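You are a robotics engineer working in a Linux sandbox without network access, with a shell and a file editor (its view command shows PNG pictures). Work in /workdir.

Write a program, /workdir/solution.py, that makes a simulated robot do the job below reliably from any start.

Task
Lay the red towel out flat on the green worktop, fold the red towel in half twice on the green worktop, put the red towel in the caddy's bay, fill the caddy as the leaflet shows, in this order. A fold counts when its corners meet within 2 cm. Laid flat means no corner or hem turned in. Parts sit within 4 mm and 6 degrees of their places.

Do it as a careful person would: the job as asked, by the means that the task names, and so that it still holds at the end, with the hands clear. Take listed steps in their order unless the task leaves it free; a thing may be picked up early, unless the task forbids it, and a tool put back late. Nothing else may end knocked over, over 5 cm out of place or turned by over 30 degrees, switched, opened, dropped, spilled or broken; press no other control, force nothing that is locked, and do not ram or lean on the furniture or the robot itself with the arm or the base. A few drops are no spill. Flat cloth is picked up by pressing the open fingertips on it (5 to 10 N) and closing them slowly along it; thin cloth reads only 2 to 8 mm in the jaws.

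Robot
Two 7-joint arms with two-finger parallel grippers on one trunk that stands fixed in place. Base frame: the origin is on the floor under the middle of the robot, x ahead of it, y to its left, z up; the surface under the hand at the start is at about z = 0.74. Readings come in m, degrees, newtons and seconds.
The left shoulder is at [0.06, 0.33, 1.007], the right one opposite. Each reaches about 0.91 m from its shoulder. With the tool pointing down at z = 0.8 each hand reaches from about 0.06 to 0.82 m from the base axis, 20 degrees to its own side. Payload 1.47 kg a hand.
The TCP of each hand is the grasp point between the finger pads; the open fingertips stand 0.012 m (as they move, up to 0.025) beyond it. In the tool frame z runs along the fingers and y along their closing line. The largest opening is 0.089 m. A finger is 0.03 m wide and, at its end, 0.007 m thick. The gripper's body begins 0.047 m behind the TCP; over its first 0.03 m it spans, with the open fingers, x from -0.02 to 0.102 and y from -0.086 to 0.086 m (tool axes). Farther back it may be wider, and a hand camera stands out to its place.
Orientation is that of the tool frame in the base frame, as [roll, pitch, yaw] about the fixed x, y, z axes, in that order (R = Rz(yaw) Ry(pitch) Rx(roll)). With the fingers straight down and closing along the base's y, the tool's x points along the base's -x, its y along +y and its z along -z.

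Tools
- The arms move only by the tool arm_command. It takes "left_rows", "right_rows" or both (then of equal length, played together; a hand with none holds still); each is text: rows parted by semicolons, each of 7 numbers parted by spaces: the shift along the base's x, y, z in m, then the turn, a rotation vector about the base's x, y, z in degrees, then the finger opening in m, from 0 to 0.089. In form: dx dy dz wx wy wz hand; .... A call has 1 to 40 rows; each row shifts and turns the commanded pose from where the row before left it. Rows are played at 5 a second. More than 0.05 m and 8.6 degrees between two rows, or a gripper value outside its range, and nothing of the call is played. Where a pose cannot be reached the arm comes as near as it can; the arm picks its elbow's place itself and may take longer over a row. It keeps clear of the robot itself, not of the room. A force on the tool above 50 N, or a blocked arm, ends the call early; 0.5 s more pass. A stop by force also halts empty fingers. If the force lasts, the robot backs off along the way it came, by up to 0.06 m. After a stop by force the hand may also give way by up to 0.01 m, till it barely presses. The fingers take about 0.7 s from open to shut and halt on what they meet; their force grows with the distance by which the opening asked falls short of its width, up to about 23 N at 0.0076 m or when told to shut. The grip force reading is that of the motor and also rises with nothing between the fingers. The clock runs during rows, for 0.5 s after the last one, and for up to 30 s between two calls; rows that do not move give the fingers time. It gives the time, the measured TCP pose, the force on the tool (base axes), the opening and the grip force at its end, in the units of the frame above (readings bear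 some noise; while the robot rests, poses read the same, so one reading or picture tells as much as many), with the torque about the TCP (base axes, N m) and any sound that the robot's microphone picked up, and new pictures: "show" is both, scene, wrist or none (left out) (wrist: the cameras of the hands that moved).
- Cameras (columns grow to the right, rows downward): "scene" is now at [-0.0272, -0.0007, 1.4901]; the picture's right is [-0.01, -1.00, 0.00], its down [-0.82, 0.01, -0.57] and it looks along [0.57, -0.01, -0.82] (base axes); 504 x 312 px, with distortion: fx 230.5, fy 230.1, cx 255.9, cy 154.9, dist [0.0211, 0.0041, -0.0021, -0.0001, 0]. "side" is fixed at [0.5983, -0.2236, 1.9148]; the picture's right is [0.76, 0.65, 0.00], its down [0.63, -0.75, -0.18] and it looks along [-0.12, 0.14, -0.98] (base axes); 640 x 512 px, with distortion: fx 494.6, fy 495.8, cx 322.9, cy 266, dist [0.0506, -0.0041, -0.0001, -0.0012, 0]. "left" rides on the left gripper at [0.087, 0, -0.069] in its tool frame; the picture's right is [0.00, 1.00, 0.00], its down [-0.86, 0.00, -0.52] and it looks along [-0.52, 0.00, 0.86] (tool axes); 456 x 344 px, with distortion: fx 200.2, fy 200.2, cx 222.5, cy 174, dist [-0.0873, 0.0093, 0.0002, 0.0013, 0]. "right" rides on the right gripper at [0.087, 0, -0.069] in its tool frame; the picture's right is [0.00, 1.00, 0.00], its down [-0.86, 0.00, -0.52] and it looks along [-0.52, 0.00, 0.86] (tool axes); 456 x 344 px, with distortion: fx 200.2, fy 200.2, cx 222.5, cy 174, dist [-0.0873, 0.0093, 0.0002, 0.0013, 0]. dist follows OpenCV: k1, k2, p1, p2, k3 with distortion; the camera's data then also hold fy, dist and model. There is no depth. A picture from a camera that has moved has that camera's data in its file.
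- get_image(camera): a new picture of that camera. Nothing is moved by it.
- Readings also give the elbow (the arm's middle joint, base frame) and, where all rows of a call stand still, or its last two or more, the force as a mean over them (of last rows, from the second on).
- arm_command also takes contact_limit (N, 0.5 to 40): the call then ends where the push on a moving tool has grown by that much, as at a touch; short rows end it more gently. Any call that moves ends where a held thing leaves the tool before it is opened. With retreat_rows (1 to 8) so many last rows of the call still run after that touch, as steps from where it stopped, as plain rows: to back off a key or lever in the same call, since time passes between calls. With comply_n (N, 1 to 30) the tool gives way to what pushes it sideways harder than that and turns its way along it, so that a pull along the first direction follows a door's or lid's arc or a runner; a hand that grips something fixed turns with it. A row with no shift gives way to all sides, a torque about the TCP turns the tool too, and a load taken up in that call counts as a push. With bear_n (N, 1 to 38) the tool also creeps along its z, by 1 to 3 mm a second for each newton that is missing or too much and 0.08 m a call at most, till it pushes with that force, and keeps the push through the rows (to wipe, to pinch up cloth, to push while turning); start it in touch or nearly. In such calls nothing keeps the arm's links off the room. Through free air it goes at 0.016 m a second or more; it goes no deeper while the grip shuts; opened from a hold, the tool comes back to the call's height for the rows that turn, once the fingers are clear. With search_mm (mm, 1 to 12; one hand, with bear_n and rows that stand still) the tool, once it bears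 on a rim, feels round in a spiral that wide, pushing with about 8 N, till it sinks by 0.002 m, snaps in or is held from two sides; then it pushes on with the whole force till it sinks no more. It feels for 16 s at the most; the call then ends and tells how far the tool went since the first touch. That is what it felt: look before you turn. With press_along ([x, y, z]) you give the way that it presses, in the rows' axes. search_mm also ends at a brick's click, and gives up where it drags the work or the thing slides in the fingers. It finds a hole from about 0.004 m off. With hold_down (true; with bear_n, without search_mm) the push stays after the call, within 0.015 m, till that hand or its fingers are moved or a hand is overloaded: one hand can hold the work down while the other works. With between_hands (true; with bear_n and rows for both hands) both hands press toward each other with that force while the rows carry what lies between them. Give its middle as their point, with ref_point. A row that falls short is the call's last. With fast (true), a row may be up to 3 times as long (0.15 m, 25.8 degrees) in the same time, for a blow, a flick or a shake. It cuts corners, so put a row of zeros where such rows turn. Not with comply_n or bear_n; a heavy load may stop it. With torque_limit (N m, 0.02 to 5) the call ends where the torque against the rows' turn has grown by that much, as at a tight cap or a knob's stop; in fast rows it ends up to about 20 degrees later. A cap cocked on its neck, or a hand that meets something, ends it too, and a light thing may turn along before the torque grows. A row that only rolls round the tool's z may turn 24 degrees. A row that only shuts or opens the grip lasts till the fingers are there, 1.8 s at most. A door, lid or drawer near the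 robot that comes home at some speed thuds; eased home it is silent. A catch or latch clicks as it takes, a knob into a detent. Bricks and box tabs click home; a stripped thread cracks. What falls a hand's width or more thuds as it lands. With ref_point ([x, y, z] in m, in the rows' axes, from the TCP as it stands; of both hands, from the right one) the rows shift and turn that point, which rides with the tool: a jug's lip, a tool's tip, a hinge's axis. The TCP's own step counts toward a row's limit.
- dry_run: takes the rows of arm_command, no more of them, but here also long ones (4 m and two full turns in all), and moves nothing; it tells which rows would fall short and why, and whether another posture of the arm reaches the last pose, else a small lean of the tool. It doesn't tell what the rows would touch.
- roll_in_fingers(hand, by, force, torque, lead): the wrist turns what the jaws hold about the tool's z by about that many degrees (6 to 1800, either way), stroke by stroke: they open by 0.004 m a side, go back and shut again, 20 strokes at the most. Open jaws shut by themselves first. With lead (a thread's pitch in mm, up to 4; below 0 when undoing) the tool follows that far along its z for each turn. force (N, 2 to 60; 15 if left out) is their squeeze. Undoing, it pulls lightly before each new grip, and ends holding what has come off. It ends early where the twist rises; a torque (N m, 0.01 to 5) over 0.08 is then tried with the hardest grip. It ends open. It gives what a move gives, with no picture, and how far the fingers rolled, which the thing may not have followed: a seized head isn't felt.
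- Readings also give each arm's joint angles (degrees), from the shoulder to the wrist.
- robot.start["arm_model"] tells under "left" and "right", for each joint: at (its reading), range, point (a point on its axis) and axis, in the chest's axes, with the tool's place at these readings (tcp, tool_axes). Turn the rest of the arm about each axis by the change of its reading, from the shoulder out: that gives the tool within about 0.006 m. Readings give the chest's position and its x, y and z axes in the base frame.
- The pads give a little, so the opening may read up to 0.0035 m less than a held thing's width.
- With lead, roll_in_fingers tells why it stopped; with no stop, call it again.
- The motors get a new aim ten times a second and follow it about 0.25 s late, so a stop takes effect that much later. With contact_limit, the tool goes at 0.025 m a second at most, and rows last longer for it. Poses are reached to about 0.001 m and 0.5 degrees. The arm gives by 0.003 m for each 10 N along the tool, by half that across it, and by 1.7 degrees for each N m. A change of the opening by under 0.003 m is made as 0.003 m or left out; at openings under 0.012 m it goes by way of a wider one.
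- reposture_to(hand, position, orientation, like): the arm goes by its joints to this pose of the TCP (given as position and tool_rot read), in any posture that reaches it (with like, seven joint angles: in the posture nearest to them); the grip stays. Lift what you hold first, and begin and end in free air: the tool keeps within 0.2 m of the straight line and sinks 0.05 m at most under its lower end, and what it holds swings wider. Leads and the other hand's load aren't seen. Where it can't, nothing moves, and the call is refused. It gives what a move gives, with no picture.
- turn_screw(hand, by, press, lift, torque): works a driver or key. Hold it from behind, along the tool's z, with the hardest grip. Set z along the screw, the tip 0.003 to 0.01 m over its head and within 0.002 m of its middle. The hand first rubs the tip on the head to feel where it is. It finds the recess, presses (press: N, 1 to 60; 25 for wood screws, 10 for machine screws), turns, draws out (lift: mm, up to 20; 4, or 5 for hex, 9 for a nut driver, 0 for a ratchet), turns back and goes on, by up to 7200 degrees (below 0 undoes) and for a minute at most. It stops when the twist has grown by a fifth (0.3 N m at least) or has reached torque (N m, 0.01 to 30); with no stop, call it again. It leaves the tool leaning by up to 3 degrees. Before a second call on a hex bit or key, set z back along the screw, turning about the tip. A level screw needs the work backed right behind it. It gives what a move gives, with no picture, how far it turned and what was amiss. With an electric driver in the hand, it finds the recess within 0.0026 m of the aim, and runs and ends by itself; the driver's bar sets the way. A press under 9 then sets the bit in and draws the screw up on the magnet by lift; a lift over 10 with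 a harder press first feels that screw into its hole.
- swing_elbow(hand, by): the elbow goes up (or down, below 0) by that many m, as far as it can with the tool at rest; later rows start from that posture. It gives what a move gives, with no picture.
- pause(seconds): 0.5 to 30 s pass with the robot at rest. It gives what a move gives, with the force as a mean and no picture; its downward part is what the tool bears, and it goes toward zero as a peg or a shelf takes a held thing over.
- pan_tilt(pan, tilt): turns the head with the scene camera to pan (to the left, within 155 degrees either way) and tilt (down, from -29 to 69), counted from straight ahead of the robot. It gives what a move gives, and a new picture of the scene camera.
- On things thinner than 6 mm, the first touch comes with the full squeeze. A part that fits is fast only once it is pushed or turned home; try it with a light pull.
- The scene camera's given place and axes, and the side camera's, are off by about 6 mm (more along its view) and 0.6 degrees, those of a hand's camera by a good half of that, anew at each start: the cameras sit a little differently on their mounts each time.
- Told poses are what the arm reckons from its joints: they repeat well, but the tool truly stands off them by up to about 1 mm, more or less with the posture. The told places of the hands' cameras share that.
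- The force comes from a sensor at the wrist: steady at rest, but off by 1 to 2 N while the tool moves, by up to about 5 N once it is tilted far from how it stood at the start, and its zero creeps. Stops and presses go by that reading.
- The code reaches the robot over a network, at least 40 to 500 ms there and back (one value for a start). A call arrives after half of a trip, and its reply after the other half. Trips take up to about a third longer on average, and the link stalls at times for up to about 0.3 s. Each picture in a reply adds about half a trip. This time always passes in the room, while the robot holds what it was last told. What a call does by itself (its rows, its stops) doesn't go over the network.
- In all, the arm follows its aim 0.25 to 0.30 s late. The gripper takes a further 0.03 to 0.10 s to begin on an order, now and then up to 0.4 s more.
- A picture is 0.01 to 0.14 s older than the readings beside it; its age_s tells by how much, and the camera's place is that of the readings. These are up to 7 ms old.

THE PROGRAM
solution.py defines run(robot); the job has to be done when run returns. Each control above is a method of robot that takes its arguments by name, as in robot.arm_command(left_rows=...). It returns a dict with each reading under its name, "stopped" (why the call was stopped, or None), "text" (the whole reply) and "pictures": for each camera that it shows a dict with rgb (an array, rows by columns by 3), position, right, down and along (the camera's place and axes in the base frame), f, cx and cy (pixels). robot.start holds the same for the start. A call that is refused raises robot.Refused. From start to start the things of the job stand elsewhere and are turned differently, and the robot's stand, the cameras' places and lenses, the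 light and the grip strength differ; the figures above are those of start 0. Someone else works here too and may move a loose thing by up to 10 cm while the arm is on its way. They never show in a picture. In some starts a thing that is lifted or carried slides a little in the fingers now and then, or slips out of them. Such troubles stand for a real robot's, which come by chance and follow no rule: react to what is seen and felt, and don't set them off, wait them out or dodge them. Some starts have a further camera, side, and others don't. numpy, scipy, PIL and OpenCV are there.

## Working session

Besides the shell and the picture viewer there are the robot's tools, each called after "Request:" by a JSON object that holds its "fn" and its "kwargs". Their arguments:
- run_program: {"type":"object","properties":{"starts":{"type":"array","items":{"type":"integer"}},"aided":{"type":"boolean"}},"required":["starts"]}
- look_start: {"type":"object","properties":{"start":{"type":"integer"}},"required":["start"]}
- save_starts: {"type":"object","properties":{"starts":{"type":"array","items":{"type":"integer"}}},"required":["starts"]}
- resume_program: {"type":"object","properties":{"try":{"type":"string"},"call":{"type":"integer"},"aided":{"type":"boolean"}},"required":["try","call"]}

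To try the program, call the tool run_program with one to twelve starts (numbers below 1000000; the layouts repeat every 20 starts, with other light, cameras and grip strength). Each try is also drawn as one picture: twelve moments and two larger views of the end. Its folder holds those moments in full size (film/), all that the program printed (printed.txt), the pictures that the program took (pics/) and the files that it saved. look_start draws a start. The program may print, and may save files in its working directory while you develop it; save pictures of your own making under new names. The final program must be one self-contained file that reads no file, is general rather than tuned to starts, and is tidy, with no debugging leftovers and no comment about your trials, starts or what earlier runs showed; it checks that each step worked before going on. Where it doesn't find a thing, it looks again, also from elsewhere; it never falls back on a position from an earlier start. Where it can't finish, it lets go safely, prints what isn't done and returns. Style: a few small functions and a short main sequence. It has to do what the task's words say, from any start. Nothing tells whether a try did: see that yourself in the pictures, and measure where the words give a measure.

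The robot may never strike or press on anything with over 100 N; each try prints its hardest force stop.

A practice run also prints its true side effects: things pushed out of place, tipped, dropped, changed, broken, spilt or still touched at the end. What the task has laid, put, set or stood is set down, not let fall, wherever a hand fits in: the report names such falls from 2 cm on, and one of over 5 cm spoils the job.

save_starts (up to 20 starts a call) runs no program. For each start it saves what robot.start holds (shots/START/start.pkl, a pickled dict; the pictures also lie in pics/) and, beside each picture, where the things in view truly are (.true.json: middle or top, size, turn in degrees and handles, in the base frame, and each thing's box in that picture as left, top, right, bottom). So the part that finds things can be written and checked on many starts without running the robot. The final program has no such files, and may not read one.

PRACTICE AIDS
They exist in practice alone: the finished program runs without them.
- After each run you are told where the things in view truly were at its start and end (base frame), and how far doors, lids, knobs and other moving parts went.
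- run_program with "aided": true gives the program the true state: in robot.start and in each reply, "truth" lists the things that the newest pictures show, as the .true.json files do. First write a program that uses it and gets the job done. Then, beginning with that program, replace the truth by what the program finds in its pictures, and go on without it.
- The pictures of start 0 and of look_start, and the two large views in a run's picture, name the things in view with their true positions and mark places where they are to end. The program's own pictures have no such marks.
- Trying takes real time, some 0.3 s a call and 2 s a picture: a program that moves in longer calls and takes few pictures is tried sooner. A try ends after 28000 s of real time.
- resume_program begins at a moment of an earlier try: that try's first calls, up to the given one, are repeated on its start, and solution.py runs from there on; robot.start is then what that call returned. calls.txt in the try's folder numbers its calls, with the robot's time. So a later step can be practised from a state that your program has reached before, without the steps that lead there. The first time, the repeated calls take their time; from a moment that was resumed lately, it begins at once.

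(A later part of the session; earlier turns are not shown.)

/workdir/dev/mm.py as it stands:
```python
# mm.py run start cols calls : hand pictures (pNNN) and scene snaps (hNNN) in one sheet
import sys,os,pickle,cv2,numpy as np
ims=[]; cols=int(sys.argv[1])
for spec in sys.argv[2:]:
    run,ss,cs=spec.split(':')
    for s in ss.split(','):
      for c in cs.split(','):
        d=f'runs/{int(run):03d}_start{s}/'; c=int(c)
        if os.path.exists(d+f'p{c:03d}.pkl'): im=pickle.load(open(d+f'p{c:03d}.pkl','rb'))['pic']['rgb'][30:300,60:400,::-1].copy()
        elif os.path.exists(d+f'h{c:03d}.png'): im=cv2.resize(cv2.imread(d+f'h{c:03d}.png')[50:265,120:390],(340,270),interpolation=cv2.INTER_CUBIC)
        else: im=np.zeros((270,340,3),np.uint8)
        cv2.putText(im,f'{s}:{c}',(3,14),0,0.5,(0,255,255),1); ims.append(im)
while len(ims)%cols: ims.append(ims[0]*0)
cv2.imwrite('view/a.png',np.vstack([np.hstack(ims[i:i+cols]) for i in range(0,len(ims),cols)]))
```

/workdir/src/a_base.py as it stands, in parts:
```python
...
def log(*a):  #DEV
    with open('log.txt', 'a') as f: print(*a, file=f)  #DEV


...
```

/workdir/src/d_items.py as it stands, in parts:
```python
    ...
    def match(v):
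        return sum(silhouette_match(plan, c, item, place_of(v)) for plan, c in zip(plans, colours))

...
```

Request:
{"fn": "run_program", "kwargs": {"starts": [116,117,118,119,121,122,123,124,125,126,127,128], "aided": true}}

```text
start 116: the program ran to its end; ended at 437 s after 194 calls; force stops 0; side effects: none; picture: runs/054_start116/film.png
truly, at the start (base frame, m): red towel middle [0.639, 0.382, 0.758], its own corners [[0.588, 0.443, 0.741], [0.545, 0.331, 0.763], [0.663, 0.239, 0.741], [0.792, 0.429, 0.741]], 32% lying open; green worktop top [0.61, -0.05, 0.74], turned 90.0 degrees; caddy's bay top [0.513, -0.273, 0.746], turned -85.0 degrees; barbecue caddy middle [0.517, -0.307, 0.757], turned -85.0 degrees; ketchup bottle middle [0.494, -0.508, 0.818], turned -4.0 degrees; mustard bottle middle [0.412, -0.576, 0.818], turned 18.0 degrees; salt pot middle [0.559, -0.549, 0.781], turned 13.0 degrees; pepper pot middle [0.569, -0.629, 0.781], turned -60.0 degrees; leaflet middle [0.784, -0.39, 0.873], turned -90.0 degrees
truly, at the end (base frame, m): red towel middle [0.524, -0.292, 0.755], its own corners [[0.626, -0.341, 0.747], [0.597, -0.317, 0.747], [0.627, -0.336, 0.748], [0.63, -0.329, 0.747]], 23% lying open; green worktop top [0.61, -0.05, 0.74], turned 90.0 degrees; caddy's bay top [0.513, -0.273, 0.746], turned -85.0 degrees; barbecue caddy middle [0.517, -0.307, 0.757], turned -85.0 degrees; ketchup bottle middle [0.629, -0.395, 0.824], turned 15.0 degrees; mustard bottle middle [0.559, -0.401, 0.824], turned 18.0 degrees; salt pot middle [0.487, -0.409, 0.787], turned -37.0 degrees; pepper pot middle [0.422, -0.414, 0.787], turned -40.0 degrees
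filled

start 117: the program ran to its end; ended at 463 s after 206 calls; force stops 0; side effects: none; picture: runs/054_start117/film.png
truly, at the start (base frame, m): red towel middle [0.529, 0.376, 0.759], its own corners [[0.499, 0.439, 0.741], [0.441, 0.332, 0.773], [0.554, 0.246, 0.741], [0.669, 0.412, 0.741]], 29% lying open; green worktop top [0.61, -0.05, 0.74], turned 90.0 degrees; caddy's bay top [0.503, -0.245, 0.746], turned -94.0 degrees; barbecue caddy middle [0.5, -0.279, 0.757], turned -94.0 degrees; ketchup bottle middle [0.553, -0.493, 0.818], turned -137.0 degrees; mustard bottle middle [0.378, -0.522, 0.818], turned -136.0 degrees; salt pot middle [0.608, -0.574, 0.781], turned -27.0 degrees; pepper pot middle [0.529, -0.592, 0.781], turned 21.0 degrees
truly, at the end (base frame, m): red towel middle [0.505, -0.276, 0.756], its own corners [[0.611, -0.31, 0.748], [0.606, -0.313, 0.747], [0.605, -0.305, 0.755], [0.609, -0.302, 0.753]], 20% lying open; green worktop top [0.61, -0.05, 0.74], turned 90.0 degrees; caddy's bay top [0.496, -0.246, 0.746], turned -94.0 degrees; barbecue caddy middle [0.494, -0.28, 0.757], turned -94.0 degrees; ketchup bottle middle [0.59, -0.385, 0.824], turned -133.0 degrees; mustard bottle middle [0.518, -0.381, 0.824], turned -106.0 degrees; salt pot middle [0.451, -0.377, 0.787], turned -7.0 degrees; pepper pot middle [0.382, -0.371, 0.787], turned 32.0 degrees
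filled

start 118: the program ran to its end; ended at 558 s after 257 calls; force stops 0; side effects: none; picture: runs/054_start118/film.png
truly, at the start (base frame, m): red towel middle [0.547, 0.271, 0.758], its own corners [[0.525, 0.339, 0.741], [0.443, 0.228, 0.743], [0.547, 0.119, 0.741], [0.706, 0.265, 0.741]], 32% lying open; green worktop top [0.56, -0.1, 0.74], turned 90.0 degrees; caddy's bay top [0.508, -0.367, 0.746], turned 177.0 degrees; barbecue caddy middle [0.474, -0.365, 0.757], turned 177.0 degrees; ketchup bottle middle [0.533, -0.56, 0.818], turned -79.0 degrees; mustard bottle middle [0.473, -0.696, 0.818], turned 105.0 degrees; salt pot middle [0.468, -0.564, 0.781], turned 99.0 degrees; pepper pot middle [0.36, -0.676, 0.781], turned 166.0 degrees; leaflet middle [0.734, -0.44, 0.873], turned -90.0 degrees
truly, at the end (base frame, m): red towel middle [0.488, -0.381, 0.754], its own corners [[0.445, -0.487, 0.749], [0.423, -0.473, 0.747], [0.443, -0.477, 0.753], [0.449, -0.482, 0.751]], 24% lying open; green worktop top [0.56, -0.1, 0.74], turned 90.0 degrees; caddy's bay top [0.508, -0.371, 0.746], turned 177.0 degrees; barbecue caddy middle [0.474, -0.369, 0.757], turned 177.0 degrees; ketchup bottle middle [0.37, -0.465, 0.824], turned -110.0 degrees; mustard bottle middle [0.374, -0.394, 0.824], turned 110.0 degrees; salt pot middle [0.377, -0.327, 0.787], turned 128.0 degrees; pepper pot middle [0.382, -0.258, 0.787], turned 166.0 degrees
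filled

start 119: the program ran to its end; ended at 775 s after 335 calls; force stops 0; side effects: none; picture: runs/054_start119/film.png
truly, at the start (base frame, m): red towel middle [0.614, 0.35, 0.757], its own corners [[0.556, 0.387, 0.741], [0.571, 0.247, 0.741], [0.704, 0.239, 0.741], [0.74, 0.451, 0.742]], 33% lying open; green worktop top [0.61, -0.05, 0.74], turned 90.0 degrees; caddy's bay top [0.495, -0.279, 0.746], turned -92.0 degrees; barbecue caddy middle [0.494, -0.313, 0.757], turned -92.0 degrees; ketchup bottle middle [0.427, -0.506, 0.818], turned 169.0 degrees; mustard bottle middle [0.44, -0.644, 0.818], turned -40.0 degrees; salt pot middle [0.579, -0.561, 0.781], turned -112.0 degrees; pepper pot middle [0.591, -0.628, 0.781], turned -107.0 degrees
truly, at the end (base frame, m): red towel middle [0.505, -0.3, 0.753], its own corners [[0.606, -0.342, 0.753], [0.613, -0.339, 0.751], [0.608, -0.35, 0.748], [0.606, -0.35, 0.747]], 24% lying open; green worktop top [0.61, -0.05, 0.74], turned 90.0 degrees; caddy's bay top [0.495, -0.279, 0.746], turned -92.0 degrees; barbecue caddy middle [0.494, -0.313, 0.757], turned -92.0 degrees; ketchup bottle middle [0.594, -0.415, 0.824], turned 169.0 degrees; mustard bottle middle [0.522, -0.414, 0.824], turned 3.0 degrees; salt pot middle [0.451, -0.411, 0.787], turned 117.0 degrees; pepper pot middle [0.385, -0.409, 0.787], turned -87.0 degrees
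filled

start 121: the program ran to its end; ended at 664 s after 243 calls; force stops 0; side effects: none; picture: runs/054_start121/film.png
truly, at the start (base frame, m): red towel middle [0.628, 0.329, 0.759], its own corners [[0.579, 0.387, 0.741], [0.555, 0.257, 0.746], [0.681, 0.203, 0.741], [0.742, 0.36, 0.741]], 29% lying open; green worktop top [0.66, -0.05, 0.74], turned 90.0 degrees; caddy's bay top [0.537, -0.288, 0.746], turned -91.0 degrees; barbecue caddy middle [0.537, -0.322, 0.757], turned -91.0 degrees; ketchup bottle middle [0.461, -0.665, 0.818], turned 3.0 degrees; mustard bottle middle [0.409, -0.532, 0.818], turned -59.0 degrees; salt pot middle [0.645, -0.568, 0.781], turned 0.0 degrees; pepper pot middle [0.558, -0.551, 0.781], turned 126.0 degrees
truly, at the end (base frame, m): red towel middle [0.549, -0.309, 0.756], its own corners [[0.643, -0.34, 0.747], [0.645, -0.334, 0.747], [0.649, -0.341, 0.747], [0.657, -0.334, 0.774]], 23% lying open; green worktop top [0.66, -0.05, 0.74], turned 90.0 degrees; caddy's bay top [0.537, -0.288, 0.746], turned -91.0 degrees; barbecue caddy middle [0.537, -0.322, 0.757], turned -91.0 degrees; ketchup bottle middle [0.638, -0.422, 0.824], turned 23.0 degrees; mustard bottle middle [0.568, -0.421, 0.824], turned -39.0 degrees; salt pot middle [0.497, -0.42, 0.787], turned 150.0 degrees; pepper pot middle [0.431, -0.419, 0.787], turned -54.0 degrees
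filled

start 122: the program ran to its end; ended at 523 s after 209 calls; force stops 0; side effects: none; picture: runs/054_start122/film.png
truly, at the start (base frame, m): red towel middle [0.57, 0.378, 0.758], its own corners [[0.543, 0.437, 0.741], [0.489, 0.319, 0.745], [0.586, 0.237, 0.741], [0.718, 0.402, 0.741]], 32% lying open; green worktop top [0.61, 0.0, 0.74], turned 90.0 degrees; caddy's bay top [0.507, -0.226, 0.746], turned -87.0 degrees; barbecue caddy middle [0.509, -0.26, 0.757], turned -87.0 degrees; ketchup bottle middle [0.487, -0.582, 0.818], turned -137.0 degrees; mustard bottle middle [0.615, -0.574, 0.818], turned 15.0 degrees; salt pot middle [0.402, -0.536, 0.781], turned 69.0 degrees; pepper pot middle [0.527, -0.498, 0.781], turned -164.0 degrees
truly, at the end (base frame, m): red towel middle [0.507, -0.255, 0.757], its own corners [[0.612, -0.282, 0.747], [0.597, -0.299, 0.747], [0.618, -0.271, 0.753], [0.619, -0.267, 0.752]], 20% lying open; green worktop top [0.61, 0.0, 0.74], turned 90.0 degrees; caddy's bay top [0.507, -0.226, 0.746], turned -87.0 degrees; barbecue caddy middle [0.509, -0.26, 0.757], turned -87.0 degrees; ketchup bottle middle [0.618, -0.352, 0.824], turned -116.0 degrees; mustard bottle middle [0.548, -0.358, 0.824], turned 38.0 degrees; salt pot middle [0.477, -0.363, 0.787], turned 99.0 degrees; pepper pot middle [0.41, -0.365, 0.787], turned -17.0 degrees
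filled

start 123: the program ran to its end; ended at 457 s after 218 calls; force stops 0; side effects: none; picture: runs/054_start123/film.png
truly, at the start (base frame, m): red towel middle [0.557, 0.456, 0.757], its own corners [[0.528, 0.534, 0.741], [0.451, 0.417, 0.741], [0.555, 0.312, 0.741], [0.725, 0.423, 0.741]], 34% lying open; green worktop top [0.56, 0.0, 0.74], turned 90.0 degrees; caddy's bay top [0.465, -0.241, 0.746], turned -87.0 degrees; barbecue caddy middle [0.466, -0.275, 0.757], turned -87.0 degrees; ketchup bottle middle [0.433, -0.594, 0.818], turned 78.0 degrees; mustard bottle middle [0.336, -0.513, 0.818], turned -176.0 degrees; salt pot middle [0.457, -0.49, 0.781], turned -4.0 degrees; pepper pot middle [0.558, -0.584, 0.781], turned 102.0 degrees; leaflet middle [0.729, -0.355, 0.873], turned -89.0 degrees
truly, at the end (base frame, m): red towel middle [0.47, -0.268, 0.756], its own corners [[0.579, -0.297, 0.748], [0.577, -0.296, 0.747], [0.571, -0.29, 0.752], [0.58, -0.285, 0.75]], 21% lying open; green worktop top [0.56, 0.0, 0.74], turned 90.0 degrees; caddy's bay top [0.464, -0.241, 0.746], turned -87.0 degrees; barbecue caddy middle [0.465, -0.275, 0.757], turned -87.0 degrees; ketchup bottle middle [0.571, -0.37, 0.824], turned 128.0 degrees; mustard bottle middle [0.501, -0.373, 0.824], turned -146.0 degrees; salt pot middle [0.43, -0.377, 0.787], turned -121.0 degrees; pepper pot middle [0.366, -0.381, 0.787], turned -102.0 degrees
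filled

start 124: the program ran to its end; ended at 428 s after 197 calls; force stops 0; side effects: none; picture: runs/054_start124/film.png
truly, at the start (base frame, m): red towel middle [0.388, 0.388, 0.757], its own corners [[0.362, 0.458, 0.741], [0.262, 0.346, 0.741], [0.398, 0.252, 0.741], [0.566, 0.396, 0.741]], 37% lying open; green worktop top [0.46, 0.0, 0.74], turned 90.0 degrees; caddy's bay top [0.352, -0.199, 0.746], turned -82.0 degrees; barbecue caddy middle [0.357, -0.233, 0.757], turned -82.0 degrees; ketchup bottle middle [0.325, -0.621, 0.818], turned 20.0 degrees; mustard bottle middle [0.445, -0.474, 0.818], turned 52.0 degrees; salt pot middle [0.445, -0.58, 0.781], turned 120.0 degrees; pepper pot middle [0.325, -0.516, 0.781], turned -9.0 degrees; leaflet middle [0.634, -0.34, 0.873], turned -90.0 degrees
truly, at the end (base frame, m): red towel middle [0.359, -0.207, 0.752], its own corners [[0.475, -0.242, 0.748], [0.467, -0.246, 0.747], [0.478, -0.224, 0.752], [0.478, -0.229, 0.748]], 26% lying open; green worktop top [0.46, 0.0, 0.74], turned 90.0 degrees; caddy's bay top [0.352, -0.199, 0.746], turned -82.0 degrees; barbecue caddy middle [0.357, -0.233, 0.757], turned -82.0 degrees; ketchup bottle middle [0.472, -0.316, 0.824], turned 40.0 degrees; mustard bottle middle [0.402, -0.327, 0.824], turned 72.0 degrees; salt pot middle [0.334, -0.337, 0.787], turned 117.0 degrees; pepper pot middle [0.268, -0.346, 0.787], turned 11.0 degrees; leaflet middle [0.634, -0.34, 0.873], turned -90.0 degrees
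filled

start 125: the program ran to its end; ended at 581 s after 259 calls; force stops 0; side effects: none; picture: runs/054_start125/film.png
truly, at the start (base frame, m): red towel middle [0.605, 0.319, 0.757], its own corners [[0.588, 0.396, 0.741], [0.486, 0.282, 0.742], [0.6, 0.181, 0.741], [0.759, 0.324, 0.741]], 33% lying open; green worktop top [0.61, -0.05, 0.74], turned 90.0 degrees; caddy's bay top [0.512, -0.293, 0.746], turned -91.0 degrees; barbecue caddy middle [0.511, -0.327, 0.757], turned -91.0 degrees; ketchup bottle middle [0.63, -0.543, 0.818], turned -96.0 degrees; mustard bottle middle [0.473, -0.614, 0.818], turned 59.0 degrees; salt pot middle [0.566, -0.631, 0.781], turned 80.0 degrees; pepper pot middle [0.539, -0.516, 0.781], turned 92.0 degrees; leaflet middle [0.784, -0.39, 0.873], turned -90.0 degrees
truly, at the end (base frame, m): red towel middle [0.46, -0.237, 0.762], its own corners [[0.487, -0.071, 0.741], [0.483, -0.109, 0.741], [0.606, -0.344, 0.747], [0.533, -0.357, 0.747]], 28% lying open; green worktop top [0.61, -0.05, 0.74], turned 90.0 degrees; caddy's bay top [0.512, -0.293, 0.746], turned -91.0 degrees; barbecue caddy middle [0.511, -0.327, 0.757], turned -91.0 degrees; ketchup bottle middle [0.612, -0.428, 0.824], turned -97.0 degrees; mustard bottle middle [0.54, -0.427, 0.824], turned 79.0 degrees; salt pot middle [0.471, -0.426, 0.787], turned 110.0 degrees; pepper pot middle [0.404, -0.424, 0.787], turned -38.0 degrees
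filled

start 126: the program ran to its end; ended at 563 s after 229 calls; force stops 0; side effects: none; picture: runs/054_start126/film.png
truly, at the start (base frame, m): red towel middle [0.546, 0.381, 0.757], its own corners [[0.506, 0.434, 0.741], [0.43, 0.304, 0.741], [0.553, 0.225, 0.741], [0.695, 0.439, 0.741]], 35% lying open; green worktop top [0.56, -0.05, 0.74], turned 90.0 degrees; caddy's bay top [0.463, -0.212, 0.746], turned -89.0 degrees; barbecue caddy middle [0.463, -0.246, 0.757], turned -89.0 degrees; ketchup bottle middle [0.455, -0.509, 0.818], turned 122.0 degrees; mustard bottle middle [0.392, -0.653, 0.818], turned -141.0 degrees; salt pot middle [0.474, -0.661, 0.781], turned -30.0 degrees; pepper pot middle [0.573, -0.514, 0.781], turned 95.0 degrees
truly, at the end (base frame, m): red towel middle [0.463, -0.231, 0.753], its own corners [[0.563, -0.269, 0.753], [0.573, -0.268, 0.75], [0.572, -0.272, 0.75], [0.566, -0.278, 0.747]], 24% lying open; green worktop top [0.56, -0.05, 0.74], turned 90.0 degrees; caddy's bay top [0.454, -0.209, 0.746], turned -90.0 degrees; barbecue caddy middle [0.454, -0.243, 0.757], turned -90.0 degrees; ketchup bottle middle [0.558, -0.342, 0.824], turned 121.0 degrees; mustard bottle middle [0.486, -0.341, 0.824], turned -81.0 degrees; salt pot middle [0.415, -0.341, 0.787], turned 40.0 degrees; pepper pot middle [0.349, -0.342, 0.787], turned 16.0 degrees
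filled

start 127: the program ran to its end; ended at 522 s after 225 calls; force stops 0; side effects: none; picture: runs/054_start127/film.png
truly, at the start (base frame, m): red towel middle [0.484, 0.405, 0.76], its own corners [[0.425, 0.471, 0.741], [0.392, 0.336, 0.752], [0.519, 0.285, 0.741], [0.594, 0.481, 0.741]], 29% lying open; green worktop top [0.46, 0.05, 0.74], turned 90.0 degrees; caddy's bay top [0.34, -0.209, 0.746], turned -91.0 degrees; barbecue caddy middle [0.339, -0.243, 0.757], turned -91.0 degrees; ketchup bottle middle [0.371, -0.457, 0.818], turned 166.0 degrees; mustard bottle middle [0.236, -0.434, 0.818], turned 91.0 degrees; salt pot middle [0.444, -0.472, 0.781], turned 55.0 degrees; pepper pot middle [0.329, -0.525, 0.781], turned 179.0 degrees; leaflet middle [0.608, -0.285, 0.873], turned -89.0 degrees
truly, at the end (base frame, m): red towel middle [0.354, -0.225, 0.754], its own corners [[0.466, -0.272, 0.747], [0.46, -0.257, 0.747], [0.452, -0.264, 0.751], [0.458, -0.261, 0.75]], 24% lying open; green worktop top [0.46, 0.05, 0.74], turned 90.0 degrees; caddy's bay top [0.34, -0.209, 0.746], turned -91.0 degrees; barbecue caddy middle [0.339, -0.243, 0.757], turned -91.0 degrees; ketchup bottle middle [0.441, -0.342, 0.824], turned -164.0 degrees; mustard bottle middle [0.369, -0.344, 0.824], turned 122.0 degrees; salt pot middle [0.299, -0.342, 0.787], turned -14.0 degrees; pepper pot middle [0.233, -0.341, 0.787], turned -172.0 degrees; leaflet middle [0.608, -0.285, 0.873], turned -89.0 degrees
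filled

start 128: the program ran to its end; ended at 551 s after 233 calls; force stops 0; side effects: none; picture: runs/054_start128/film.png
truly, at the start (base frame, m): red towel middle [0.552, 0.279, 0.759], its own corners [[0.498, 0.333, 0.741], [0.463, 0.2, 0.741], [0.589, 0.159, 0.741], [0.71, 0.315, 0.741]], 30% lying open; green worktop top [0.61, -0.1, 0.74], turned 90.0 degrees; caddy's bay top [0.525, -0.334, 0.746], turned -180.0 degrees; barbecue caddy middle [0.491, -0.335, 0.757], turned -180.0 degrees; ketchup bottle middle [0.471, -0.525, 0.818], turned -9.0 degrees; mustard bottle middle [0.595, -0.568, 0.818], turned 14.0 degrees; salt pot middle [0.638, -0.655, 0.781], turned 160.0 degrees; pepper pot middle [0.428, -0.629, 0.781], turned 45.0 degrees
truly, at the end (base frame, m): red towel middle [0.526, -0.345, 0.753], its own corners [[0.482, -0.449, 0.754], [0.493, -0.464, 0.749], [0.482, -0.449, 0.748], [0.481, -0.447, 0.747]], 24% lying open; green worktop top [0.61, -0.1, 0.74], turned 90.0 degrees; caddy's bay top [0.523, -0.337, 0.746], turned -179.0 degrees; barbecue caddy middle [0.489, -0.338, 0.757], turned -179.0 degrees; ketchup bottle middle [0.393, -0.442, 0.824], turned -8.0 degrees; mustard bottle middle [0.39, -0.371, 0.824], turned 10.0 degrees; salt pot middle [0.389, -0.301, 0.787], turned 60.0 degrees; pepper pot middle [0.385, -0.237, 0.787], turned 26.0 degrees
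filled
```

```bash
cd /workdir; python3 dev/t28.py 54 | cut -c1-230; sed -i 's/on<3/on<5/' dev/t34.py; python3 dev/t34.py 54 | cut -c1-260
```

```text
116 0.018 0.003 f4.3 sk1.1 tugs3 shear-8,-1 p24,24 F1 -35,-18|-5,-3 p24,24 
   #82 corner 500,122,91 -35,-15|2,-1 #85 [52,53]>-4,-1 
   #91 stack 155,228 -35,-17|7,-7 halves 16,6 MAX 39 p79 LB0.06 rai29 han28 in 34 ope36 REC bay 5505 0 #111 stowed MAX 38 K M S P | END MAX 38 filled
117 0.03 0.003 f6.3 sk-0.3 tugs4 shear0,0 p27,24 F1 -13,3|-5,-2 p20,27 
   #92 corner 504,151,90 -13,4|4,0 #95 [52,53]>-9,-2 
   #101 stack 157,227 -15,3|8,-9 halves -2,1 MAX 17 p88 LB0.02 rai17 han21 in 16 ope15 bay 3969 0 #120 stowed MAX 13 #120 FAILED the towel did not come to lie in the bay fai13 K M S P | END MAX 13 filled
118 0.018 0.0 f4.0 sk1.8 tugs3 shear3,3 p24,29 F1 0,4|-3,-4 p24,29 
   #84 corner 453,70,90 -1,5|2,-1 #87 [52,53]>-8,-2 
   #93 stack 156,227 1,1|2,-3 halves -2,-5 MAX 26 p124 LB0.01 rai22 han31 in 26 ope29 bay 4862 0 #111 stowed MAX 29 K SLIP#125 K SLIP#141 K SLIP#157 K SLIP#172 K M S S P | END MAX 28 filled
119 0.03 0.0 f10.8 scrape#49 f9.3 scrape#87 f5.5 sk-3.0 tugs8 shear-2,1 p24,24 F1 0,-1|6,-3 p24,24 
   #166 corner 501,110,89 -4,8|5,-3 #169 [52,53]>-6,-4 
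   #175 stack 154,225 -7,9|6,-3 halves 0,2 MAX 16 p79 LB0.1 rai16 han22 in 18 ope15 bay 5076 0 #194 stowed MAX 14 K M SLIP#227 M S SLIP#265 S SLIP#284 S REC P | END MAX 14 filled
121 0.018 0.003 f9.2 scrape#46 f4.9 sk-0.6 tugs5 shear-2,3 p24,76 F1 -9,8|33,6 p24,24 
   #115 corner 559,96,91 -8,8|31,16 #118 [52,53]>11,-10 #120 [70,50]>-6,3 
   #126 stack 166,235 -8,8|40,-5 halves -14,6 MAX 43 p64 ope35 
   #135 stack 161,236 -11,7|34,-4 halves -6,4 MAX 35 p71 LB0.13 rai34 han35 in 36 ope35 REC bay 5030 0 #157 stowed MAX 31 K M S P | END MAX 31 filled
122 0.03 0.003 f5.0 sk0.6 tugs3 shear-1,-1 p22,22 F1 0,-2|-6,-3 p22,22 
   #81 corner 496,168,89 0,-3|2,-1 #84 [52,53]>-7,4 
   #90 stack 161,229 -1,-3|5,-8 halves -12,6 MAX 20 p118 LB0.0 rai32 han32 in 37 ope37 bay 4440 0 #109 stowed MAX 39 K M SLIP#143 M S P | END MAX 39 filled
123 0.018 0.0 f4.6 sk19.7 sk11.6 sk5.0 tugs2 shear4,4 p23,23 F1 -3,-2|3,-4 p23,23 
   #80 corner 444,153,90 -3,-1|7,0 #84 [52,53]>-4,1 
   #90 stack 157,227 -3,-1|10,-14 halves -2,-2 MAX 19 p73 LB0.0 rai15 han21 in 16 ope13 REC bay 4773 0 #111 stowed MAX 12 K M S P SLIP#191 P | END MAX 12 filled
124 0.03 0.0 f4.5 sk16.3 sk10.5 sk3.7 tugs2 shear3,1 p27,24 F1 2,-5|-8,-6 p24,24 
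   #80 corner 408,214,92 2,-4|2,0 #83 [52,53]>-3,5 
   #89 stack 158,231 1,-5|1,-4 halves -8,8 MAX 16 p119 LB0.0 rai22 han20 in 19 ope24 REC bay 6093 0 #111 stowed MAX 25 K M S P | END MAX 25 filled
125 0.018 0.003 f34.4 scrape#46 f5.1 sk-9.3 sk-7.8 sk-4.8 tugs5 shear-2,-2 p25,25 F1 -5,1|-2,-2 p25,25 
   #140 corner 501,92,89 -4,1|6,0 #143 [52,53]>-9,7 
   #149 stack 158,229 -4,1|4,-3 halves -12,11 MAX 21 p112 LB0.01 rai29 han359 in 303 ope300 REC bay 5034 1205 #169 stowed MAX 298 #169 FAILED the towel did not come to lie in the bay fai298 K M S P | END MAX 298 filled
126 0.03 0.003 f58.9 scrape#41 f3.5 sk1.2 tugs5 shear2,0 p25,25 F1 4,1|1,1 p25,25 
   #109 corner 447,164,89 -6,6|1,0 #112 [52,53]>-10,12 #114 [49,63]>-6,0 
   #120 stack 157,226 -14,17|1,1 halves -4,5 MAX 22 p112 LB0.02 rai24 han24 in 20 ope14 bay 5247 0 #139 stowed MAX 13 K M S P | END MAX 13 filled
127 0.018 0.0 f2.9 sk4.1 tugs3 shear5,1 p32,24 F1 -10,-1|-5,0 p24,24 
   #88 corner 420,176,91 -10,0|4,0 #91 [52,53]>-7,-5 
   #97 stack 153,226 -10,-1|6,-6 halves 1,-6 MAX 12 p125 LB0.0 rai22 han25 in 21 ope17 REC bay 5511 0 #120 stowed MAX 17 K M S P | END MAX 17 filled
128 0.03 0.0 f5.3 sk-8.4 sk-5.8 tugs2 shear-9,-1 p24,24 F1 3,-3|7,-2 p24,24 REC 
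   #89 corner 502,95,89 -4,4|6,-2 #92 [52,53]>-6,4 
   #98 stack 158,231 -7,19|6,-2 halves 0,0 MAX 23 p108 LB0.08 rai18 han17 in 19 ope25 bay 5672 0 #116 stowed MAX 21 K M S P SLIP#193 P SLIP#207 P P | END MAX 21 filled
054_start116 F1 -5,-3 | U 72,-19,-68 D 74,-19,-72 | U 72,-17,40 D 74,-18,35 p24 | U 56,-9,25 D 57,-10,22 | U 58,-9,28 D 51,-19,22 | stack -35,-17  2,-6  -5,1
054_start117 F1 -5,-2 | U 69,-23,-76 D 70,-22,-82 | U 69,-25,45 D 69,-24,39 p27 | U 52,-9,18 D 50,-9,16 | U 50,-12,13 D 28,-27,14 | stack -15,3  -5,-2  -13,7
054_start118 F1 -3,-4 | U 71,-28,-78 D 70,-28,-81 | U 70,-28,30 D 69,-28,27 p29 | U 54,-5,13 D 54,-5,8 | U 48,14,18 D 37,-23,7 | stack 1,1  0,-6  -2,-3
054_start119 F1 0,1 | U 76,-19,-72 D 75,-25,-75 | U 75,-20,49 D 74,-26,46 p24 | U 57,-6,18 D 56,-9,14 | U 58,10,18 D 40,-26,14 | stack -6,3  0,-5  -7,4
054_start121 F1 33,6 | U 98,-35,-79 D 65,-27,-67 | U 99,-37,30 D 65,-28,42 p24 | U 84,-4,18 D 51,-1,27 | U 83,-14,12 D 44,-7,18 | stack -8,8  2,8  -38,13
054_start122 F1 -6,-3 | U 73,-12,-75 D 74,-19,-75 | U 74,-13,47 D 74,-20,47 p22 | U 56,1,23 D 56,1,19 | U 51,-16,22 D 46,-18,15 | stack -1,-3  -10,1  -15,9
054_start123 F1 3,-4 | U 74,-7,-71 D 72,-19,-72 | U 74,-8,38 D 71,-20,37 p23 | U 58,-3,21 D 54,-7,19 | U 59,5,18 D 50,-10,18 | stack -3,-1  2,-9  -8,5
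054_start124 F1 -8,-6 | U 71,-26,-72 D 74,-27,-76 | U 71,-27,50 D 74,-28,46 p24 | U 57,-5,22 D 57,-8,18 | U 58,0,20 D 55,-3,17 | stack 1,-5  -7,4  -8,8
054_start125 F1 -2,-2 | U 75,-22,-75 D 74,-23,-76 | U 74,-23,34 D 72,-24,32 p25 | U 58,-4,21 D 55,-6,18 | U 57,-12,20 D 45,-21,16 | stack -4,1  -12,10  -16,13
054_start126 F1 -4,-1 | U 73,-14,-70 D 71,-25,-73 | U 74,-17,51 D 73,-27,49 p25 | U 57,-7,24 D 53,-14,22 | U 57,7,25 D 42,-24,22 | stack -1,-1  10,-14  -4,3
054_start127 F1 -5,0 | U 74,-12,-74 D 72,-23,-74 | U 74,-13,35 D 72,-24,35 p24 | U 56,-8,20 D 54,-9,19 | U 57,5,19 D 41,-22,16 | stack -10,-1  -1,-9  -7,-3
054_start128 F1 -3,3 | U 71,-24,-79 D 72,-27,-74 | U 70,-27,41 D 71,-30,46 p24 | U 55,-9,14 D 55,-10,18 | U 55,9,12 D 50,-15,18 | stack -6,2  0,-9  -7,10
```

```bash
cd /workdir; for s in 116 121 117; do grep -n -B7 -A22 '^aim' runs/054_start$s/log.txt | grep -E 'look|snap|aim|drift|pinched' | cut -c1-170 | head -12; echo; done
```

```text
62-#51 look left [[692, 360, 754], [402, 373, 741], [393, -61, 741], [687, -67, 741]] 0.99
63-drift [-2.4    1.275] 0.97
64-#52 look right [[692, 360, 754], [402, 373, 741], [393, -61, 741], [687, -67, 741]] 0.99
65-drift [-1.879  0.138] 0.97
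66:aim [[547.7, 356.5], [538.6, -49.7]]
69-pinched [0.0024, 0.0024]
70-#55 look left [[673, 370, 750], [430, 375, 741], [410, -61, 741], [671, -65, 741]] 0.88
71-#56 look right [[673, 370, 750], [430, 375, 741], [410, -61, 741], [671, -65, 741]] 0.88
76-#61 snap [[485, 378, 749], [450, 360, 741], [488, -59, 742], [493, -56, 742]] doubled
85-#70 look right [[475, 278, 748], [441, 260, 741], [432, -81, 827], [432, -78, 824]] 0.28
87-#72 look right [[475, 278, 748], [441, 260, 741], [431, -81, 827], [432, -77, 824]] 0.28

101-#85 look left [[726, 356, 741], [447, 355, 741], [446, -78, 741], [735, -72, 741]] 0.94
102-drift [-3.099  0.045] 0.94
103-#86 look right [[726, 356, 741], [447, 355, 741], [446, -78, 741], [735, -72, 741]] 0.94
104-drift [-4.486  1.738] 0.94
105:aim [[580.8, 336.4], [592.4, -62.5]]
108-pinched [0.0024, 0.0076]
109-#89 look left [[706, 359, 741], [459, 353, 741], [459, -85, 741], [719, -78, 741]] 0.88
110-#90 look right [[706, 359, 741], [459, 353, 741], [459, -85, 741], [719, -78, 741]] 0.88
115-#95 snap [[544, 366, 743], [535, 374, 741], [560, -63, 742], [527, -69, 741]] doubled
124-#104 look right [[539, 280, 743], [530, 288, 741], [502, -82, 799], [493, -82, 834]] 0.27
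126-#106 look right [[539, 280, 743], [530, 288, 741], [502, -82, 799], [493, -81, 834]] 0.27

75-#62 look left [[655, 391, 744], [363, 370, 741], [393, -62, 741], [686, -41, 741]] 1.0
76-drift [-4.317  0.73 ] 0.97
77-#63 look right [[655, 391, 744], [363, 370, 741], [393, -62, 741], [686, -41, 741]] 1.0
78-drift [-5.396 -1.397] 0.97
79:aim [[510.0, 365.4], [538.5, -41.1]]
82-pinched [0.0027, 0.0024]
83-#66 look left [[642, 390, 743], [379, 371, 741], [417, -65, 741], [665, -46, 741]] 0.89
84-#67 look right [[642, 390, 743], [379, 371, 741], [417, -65, 741], [665, -46, 741]] 0.89
89-#72 snap [[494, 383, 762], [481, 386, 751], [489, -49, 743], [494, -47, 743]] doubled
98-#81 look right [[480, 284, 762], [467, 287, 751], [441, -61, 828], [440, -56, 826]] 0.27
100-#83 look right [[480, 284, 762], [467, 287, 751], [441, -61, 828], [440, -56, 826]] 0.27
```

```bash
cd /workdir; grep -E '^#(4[0-9]|50) look' runs/054_start116/log.txt | tail -1| cut -c1-20; grep -E '^#(7[0-9]|8[0-4]) look' runs/054_start121/log.txt | tail -1| cut -c1-20; python3 dev/mm.py 4 54:116:46,51,55,61 54:121:80,86,90,95 54:117:62,66,72,92
```

```text
#47 look left [[692,
#81 look left [[726,
```

View /workdir/view/a.png

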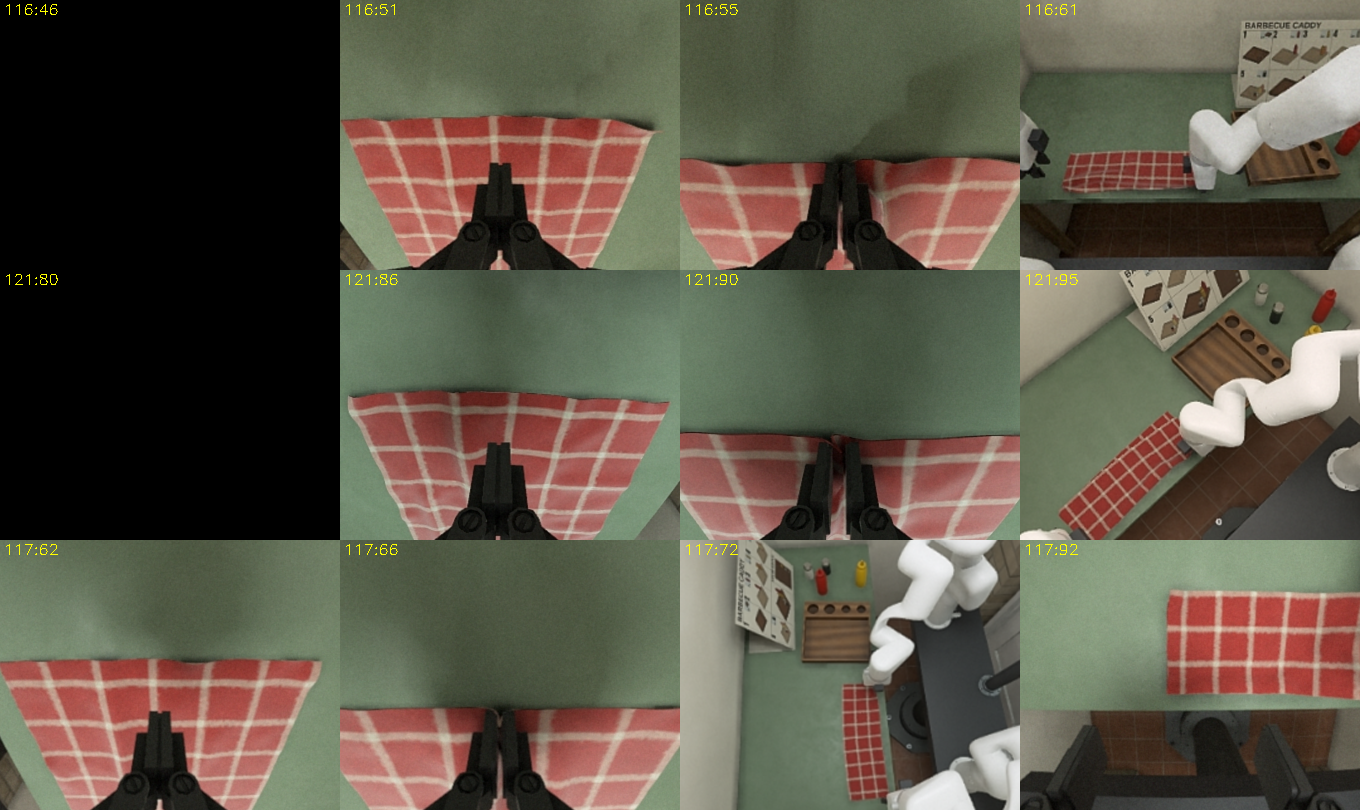

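```bash
cd /workdir; cat > dev/t36.py <<'E'
# t36.py runs : first folds in a fixed corner order (near minus far half; left | right), sorted by layout
import sys,re,glob,numpy as np
f=lambda v:','.join(str(int(round(x))) for x in v)
rows=[]
for run in sys.argv[1:]:
  for d in sorted(glob.glob(f'runs/{int(run):03d}_start*')):
    s=int(d.split('start')[1]); out=[]; on=0; op=None
    for l in open(d+'/log.txt'):
        m=re.match(r'#(\d+) (look \w+|snap) (\[\[.*?\]\])(.*)',l)
        if m: C=np.array(eval(m[3])); op=m[4].strip() if m[2]!='snap' else op
        if l.startswith('aim') and not on:
            on=1; left=np.argsort(-C[:,1]); L=sorted(left[:2],key=lambda i:C[i,0]); R=sorted(left[2:],key=lambda i:C[i,0])
            out.append(f'nearL=c{L[0]} open {op} W {np.linalg.norm(C[L[0]]-C[L[1]]):.0f},{np.linalg.norm(C[R[0]]-C[R[1]]):.0f} z {f(C[L+R,2]-741)}')
        if on==1 and l.startswith('pinched'): out.append('p'+f(np.array(eval(l[8:]))*1e4))
        if on==1 and re.match(r'#\d+ t=',l): w=re.findall(r' w(0\.\d+)',l); last=w if len(w)==2 else last
        if on==1 and m and 'doubled' in m[4]:
            a,b=(C[L[0]]-C[L[1]]),(C[R[0]]-C[R[1]]); worst=max(np.linalg.norm(a),np.linalg.norm(b))
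            out.append('w'+f(np.array(last,float)*1e4)+f' F1 {f(a[:2])}|{f(b[:2])}'+(' <<<' if worst>15 else '')); on=2
    if on==2: rows.append((s%20,d[5:],' '.join(out)))
bad=0
for r in sorted(rows):
    bad+='<<<' in r[2]
    if '<<<' in r[2] or re.search(r'p(\d+,)?([4-9]\d|\d\d\d)\b',r[2]): print(*r)
print(bad,'of',len(rows))
E
python3 dev/t36.py 46 48 49 50 51 52 53 54; python3 dev/mm.py 4 54:116:47,82,91,61 54:121:81,115,126 54:127:88
```

```text
1 048_start21 nearL=c1 open 0.99 W 293,295 z 0,0,0,0 p25,65 w25,25 F1 -2,-11|-32,-10 <<<
1 054_start121 nearL=c1 open 0.94 W 279,289 z 0,0,0,0 p24,76 w24,20 F1 -9,8|33,6 <<<
3 051_start63 nearL=c1 open 0.97 W 287,292 z 0,0,0,0 p24,35 w24,32 F1 9,-15|-6,-18 <<<
3 053_start103 nearL=c1 open 0.99 W 287,293 z 0,4,0,0 p31,24 w27,24 F1 17,-11|-5,-8 <<<
4 049_start44 nearL=c1 open 0.97 W 286,292 z 0,0,0,0 p24,56 w24,28 F1 -8,-9|-9,-9
4 051_start64 nearL=c1 open 0.97 W 286,292 z 0,0,0,0 p28,32 w24,32 F1 8,-13|-10,-14 <<<
4 052_start84 nearL=c1 open 0.98 W 291,295 z 0,0,0,1 p63,23 w27,23 F1 2,-5|-9,-6
8 048_start48 nearL=c3 open 0.98 W 287,294 z 0,0,0,0 p23,23 w23,23 F1 -25,5|-4,6 <<<
8 050_start48 nearL=c3 open 0.98 W 290,292 z 0,0,0,0 p40,23 w23,23 F1 -5,4|-4,5
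10 052_start90 nearL=c3 open 0.99 W 294,294 z 0,0,0,1 p53,24 w24,24 F1 3,-5|-6,-5
11 053_start111 nearL=c1 open 1.0 W 294,293 z 0,1,0,0 p24,72 w24,24 F1 -4,-3|-4,-5
15 046_start55 nearL=c1 open 0.97 W 279,291 z 0,4,0,5 p89,29 p36 w36,29 F1 -27,0|-7,3 <<<
16 054_start116 nearL=c1 open 0.99 W 291,294 z 0,13,0,0 p24,24 w24,24 F1 -35,-18|-5,-3 <<<
17 049_start57 nearL=c1 open 0.98 W 283,292 z 0,0,0,0 p24,24 w24,24 F1 -17,17|-4,-3 <<<
17 054_start117 nearL=c1 open 1.0 W 293,294 z 0,3,0,0 p27,24 w27,24 F1 -13,3|-5,-2 <<<
18 046_start58 nearL=c1 open 1.0 W 295,295 z 0,3,0,0 p55,25 w25,25 F1 -4,-4|-4,-4
18 048_start58 nearL=c1 open 0.94 W 289,272 z 0,0,0,1 p25,65 w25,27 F1 -1,-4|-2,-7
10 of 95
```

View /workdir/view/a.png

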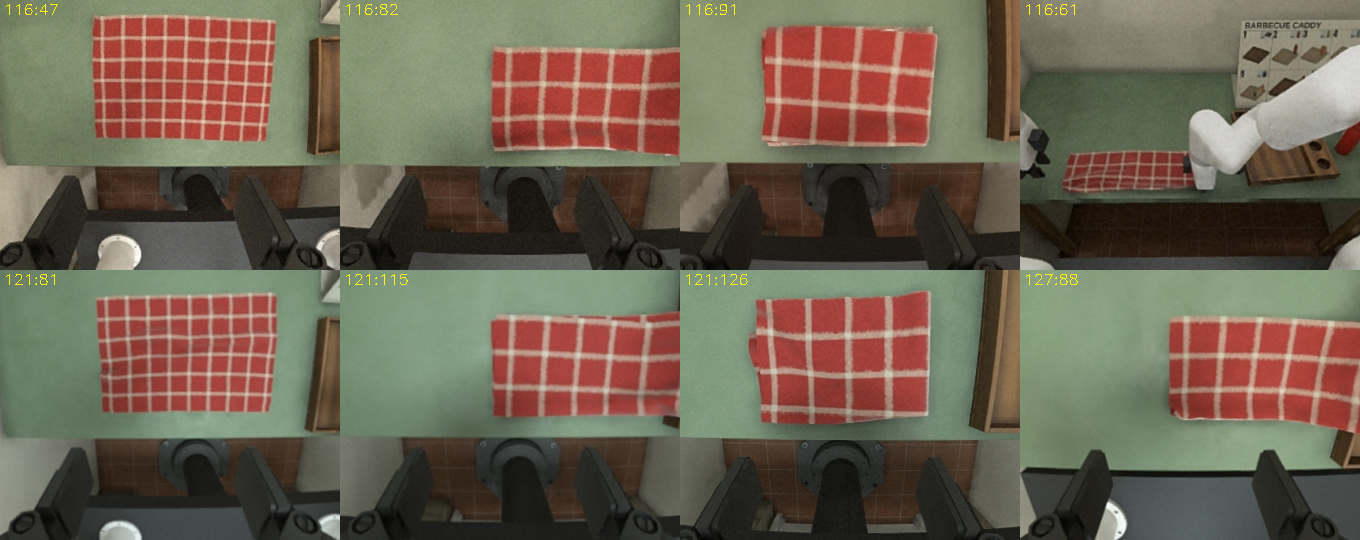

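```bash
cd /workdir; cat > dev/t37.py <<'E'
# t37.py run [starts] : corners (bottom, 2nd, 3rd, top) relative to the second at the stack, raised, hanging, in bay, stowed; x,y,z in the hand's heading frame
import sys,re,glob,numpy as np,itertools
f=lambda v:','.join(str(int(round(x))) for x in v)
for d in sorted(glob.glob(f'runs/{int(sys.argv[1]):03d}_start*')):
    if len(sys.argv)>2 and d.split('start')[1] not in sys.argv[2].split(','): continue
    order=None; print(d[5:],end='')
    for l in open(d+'/log.txt'):
        m=re.match(r'#(\d+) (look \w+|snap) (\[\[.*?\]\])(.*)',l); tag=None
        if m: C=np.array(eval(m[3])); n=m[1]; tag=m[4].strip() if m[2]=='snap' else None
        if l.startswith('aim'):
            left=np.argsort(-C[:,1]); L=sorted(left[:2],key=lambda i:C[i,0]); R=sorted(left[2:],key=lambda i:C[i,0]); order=[L[0],L[1],R[1],R[0]]
        if l.startswith('pinched') and ',' not in l: print(' p'+f([eval(l[8:])[0]*1e4]),end='')
        if l.startswith(('stack','stowed')): tag=l[:6]
        if order and tag and tag[:3] in ('sta','sto','rai','in ','han','pat'):
            c=C[order]; print(f'\n   #{n} {tag[:5]:5} z{c[1,2]-741:<4}','  '.join(f'{f(x-c[1]):11}' for x in c[[0,2,3]]),f'MAX {max(np.linalg.norm(a-b) for a,b in itertools.combinations(C,2)):.0f}',end='')
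    print()
E
python3 dev/t37.py 54 117,118,119,122,123,124,125,126,127,128 | grep -v ' hangi'; python3 - <<'E'
import re,pickle,cv2,numpy as np
ims=[]
for s in (118,122,124,125,128,123):
    t=open(f'runs/054_start{s}/log.txt').read()
    st=re.findall(r'#(\d+) look right[^\n]*\nstack',t)[-1]; ra=re.findall(r'#(\d+) look right[^\n]*\nleft behind',t)[-1]; by=re.findall(r'#(\d+) look right[^\n]*\nbay',t)[-1]
    col=[]
    for c,(r0,r1,c0,c1) in ((st,(40,200,110,330)),(ra,(120,300,100,347)),(by,(30,200,105,339))):
        im=pickle.load(open(f'runs/054_start{s}/p{int(c):03d}.pkl','rb'))['pic']['rgb'][r0:r1,c0:c1,::-1]
        im=cv2.resize(im,(264,192),interpolation=cv2.INTER_CUBIC); cv2.putText(im,f'{s}:{c}',(3,14),0,0.5,(0,255,255),1); col.append(im)
    ims.append(np.vstack(col))
cv2.imwrite('view/a.png',np.hstack(ims))
E
```

```text
054_start117
   #101 stack z16   -15,3,-7     -13,7,-1     -5,-2,0     MAX 17 p88
   #109 raise z77   -2,-2,0      -1,4,16      1,-3,17     MAX 17
   #114 in ba z8    -4,-3,-1     -2,9,7       -9,8,9      MAX 16
   #120 stowe z7    -6,-3,-1     -3,8,5       -7,5,7      MAX 13
054_start118
   #93 stack z2    1,1,-2       -2,-3,20     0,-6,23     MAX 26 p124
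   #101 raise z91   6,-4,-19     1,-5,1       2,-10,2     MAX 22
   #106 in ba z15   -21,11,-9    3,5,0        3,10,0      MAX 26
   #111 stowe z8    -22,14,-2    5,5,2        -2,10,4     MAX 29
054_start119
   #175 stack z0    -6,3,0       -7,4,4       0,-5,13     MAX 16 p79
   #183 raise z82   1,-3,-3      -3,1,10      3,-6,13     MAX 16
   #188 in ba z8    -2,0,-2      2,12,7       -8,7,13     MAX 18
   #194 stowe z7    -2,0,-1      5,11,3       -2,8,5      MAX 14
054_start122
   #90 stack z2    -1,-3,-2     -15,9,5      -10,1,7     MAX 20 p118
   #99 raise z80   6,-8,-13     -7,6,13      -5,0,12     MAX 32
   #103 in ba z6    -14,-14,0    8,15,5       3,14,7      MAX 37
   #109 stowe z6    -15,-17,0    7,15,5       6,11,6      MAX 39
054_start123
   #90 stack z2    -3,-1,-2     -8,5,1       2,-9,9      MAX 19 p73
   #99 raise z79   -7,1,-1      -6,6,12      -5,-5,12    MAX 15
   #103 in ba z7    -2,1,-1      1,12,8       -10,9,8     MAX 16
   #111 stowe z7    -3,1,-1      0,12,2       -9,7,4      MAX 12
054_start124
   #89 stack z1    1,-5,-1      -8,8,-1      -7,4,3      MAX 16 p119
   #98 raise z76   -2,-5,-4     -7,8,13      -4,4,15     MAX 22
   #102 in ba z6    -6,-3,0      2,14,5       -3,10,8     MAX 19
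   #111 stowe z7    -8,-4,-1     3,13,0       3,18,4      MAX 25
054_start125
   #149 stack z1    -4,1,-1      -16,13,1     -12,10,2    MAX 21 p112
   #157 raise z76   0,-3,-11     -5,9,14      -1,7,16     MAX 29
   #161 in ba z0    -4,-37,0     45,-285,6    123,-277,9  MAX 303
   #169 stowe z0    -4,-38,0     46,-286,6    119,-273,6  MAX 298
054_start126
   #120 stack z2    -1,-1,-2     -4,3,1       10,-14,4    MAX 22 p112
   #129 raise z81   -1,-5,-7     3,2,10       10,-8,14    MAX 24
   #133 in ba z7    -6,-9,-1     0,1,6        -14,-4,13   MAX 20
   #139 stowe z9    -6,-6,-3     1,4,0        -9,3,3      MAX 13
054_start127
   #97 stack z0    -10,-1,0     -7,-3,3      -1,-9,3     MAX 12 p125
   #106 raise z76   -3,-7,9      3,-6,15      6,-12,17    MAX 22
   #111 in ba z9    -6,13,5      -11,12,7     -16,11,7    MAX 21
   #120 stowe z6    -6,15,0      -8,11,3      -14,8,4     MAX 17
054_start128
   #98 stack z0    -6,2,0       -7,10,2      0,-9,12     MAX 23 p108
   #106 raise z80   0,-3,-2      -5,8,11      1,-5,9      MAX 18
   #111 in ba z7    -2,1,-1      12,-10,5     9,4,6       MAX 19
   #116 stowe z7    -1,2,-1      12,-14,1     1,1,6       MAX 21
```

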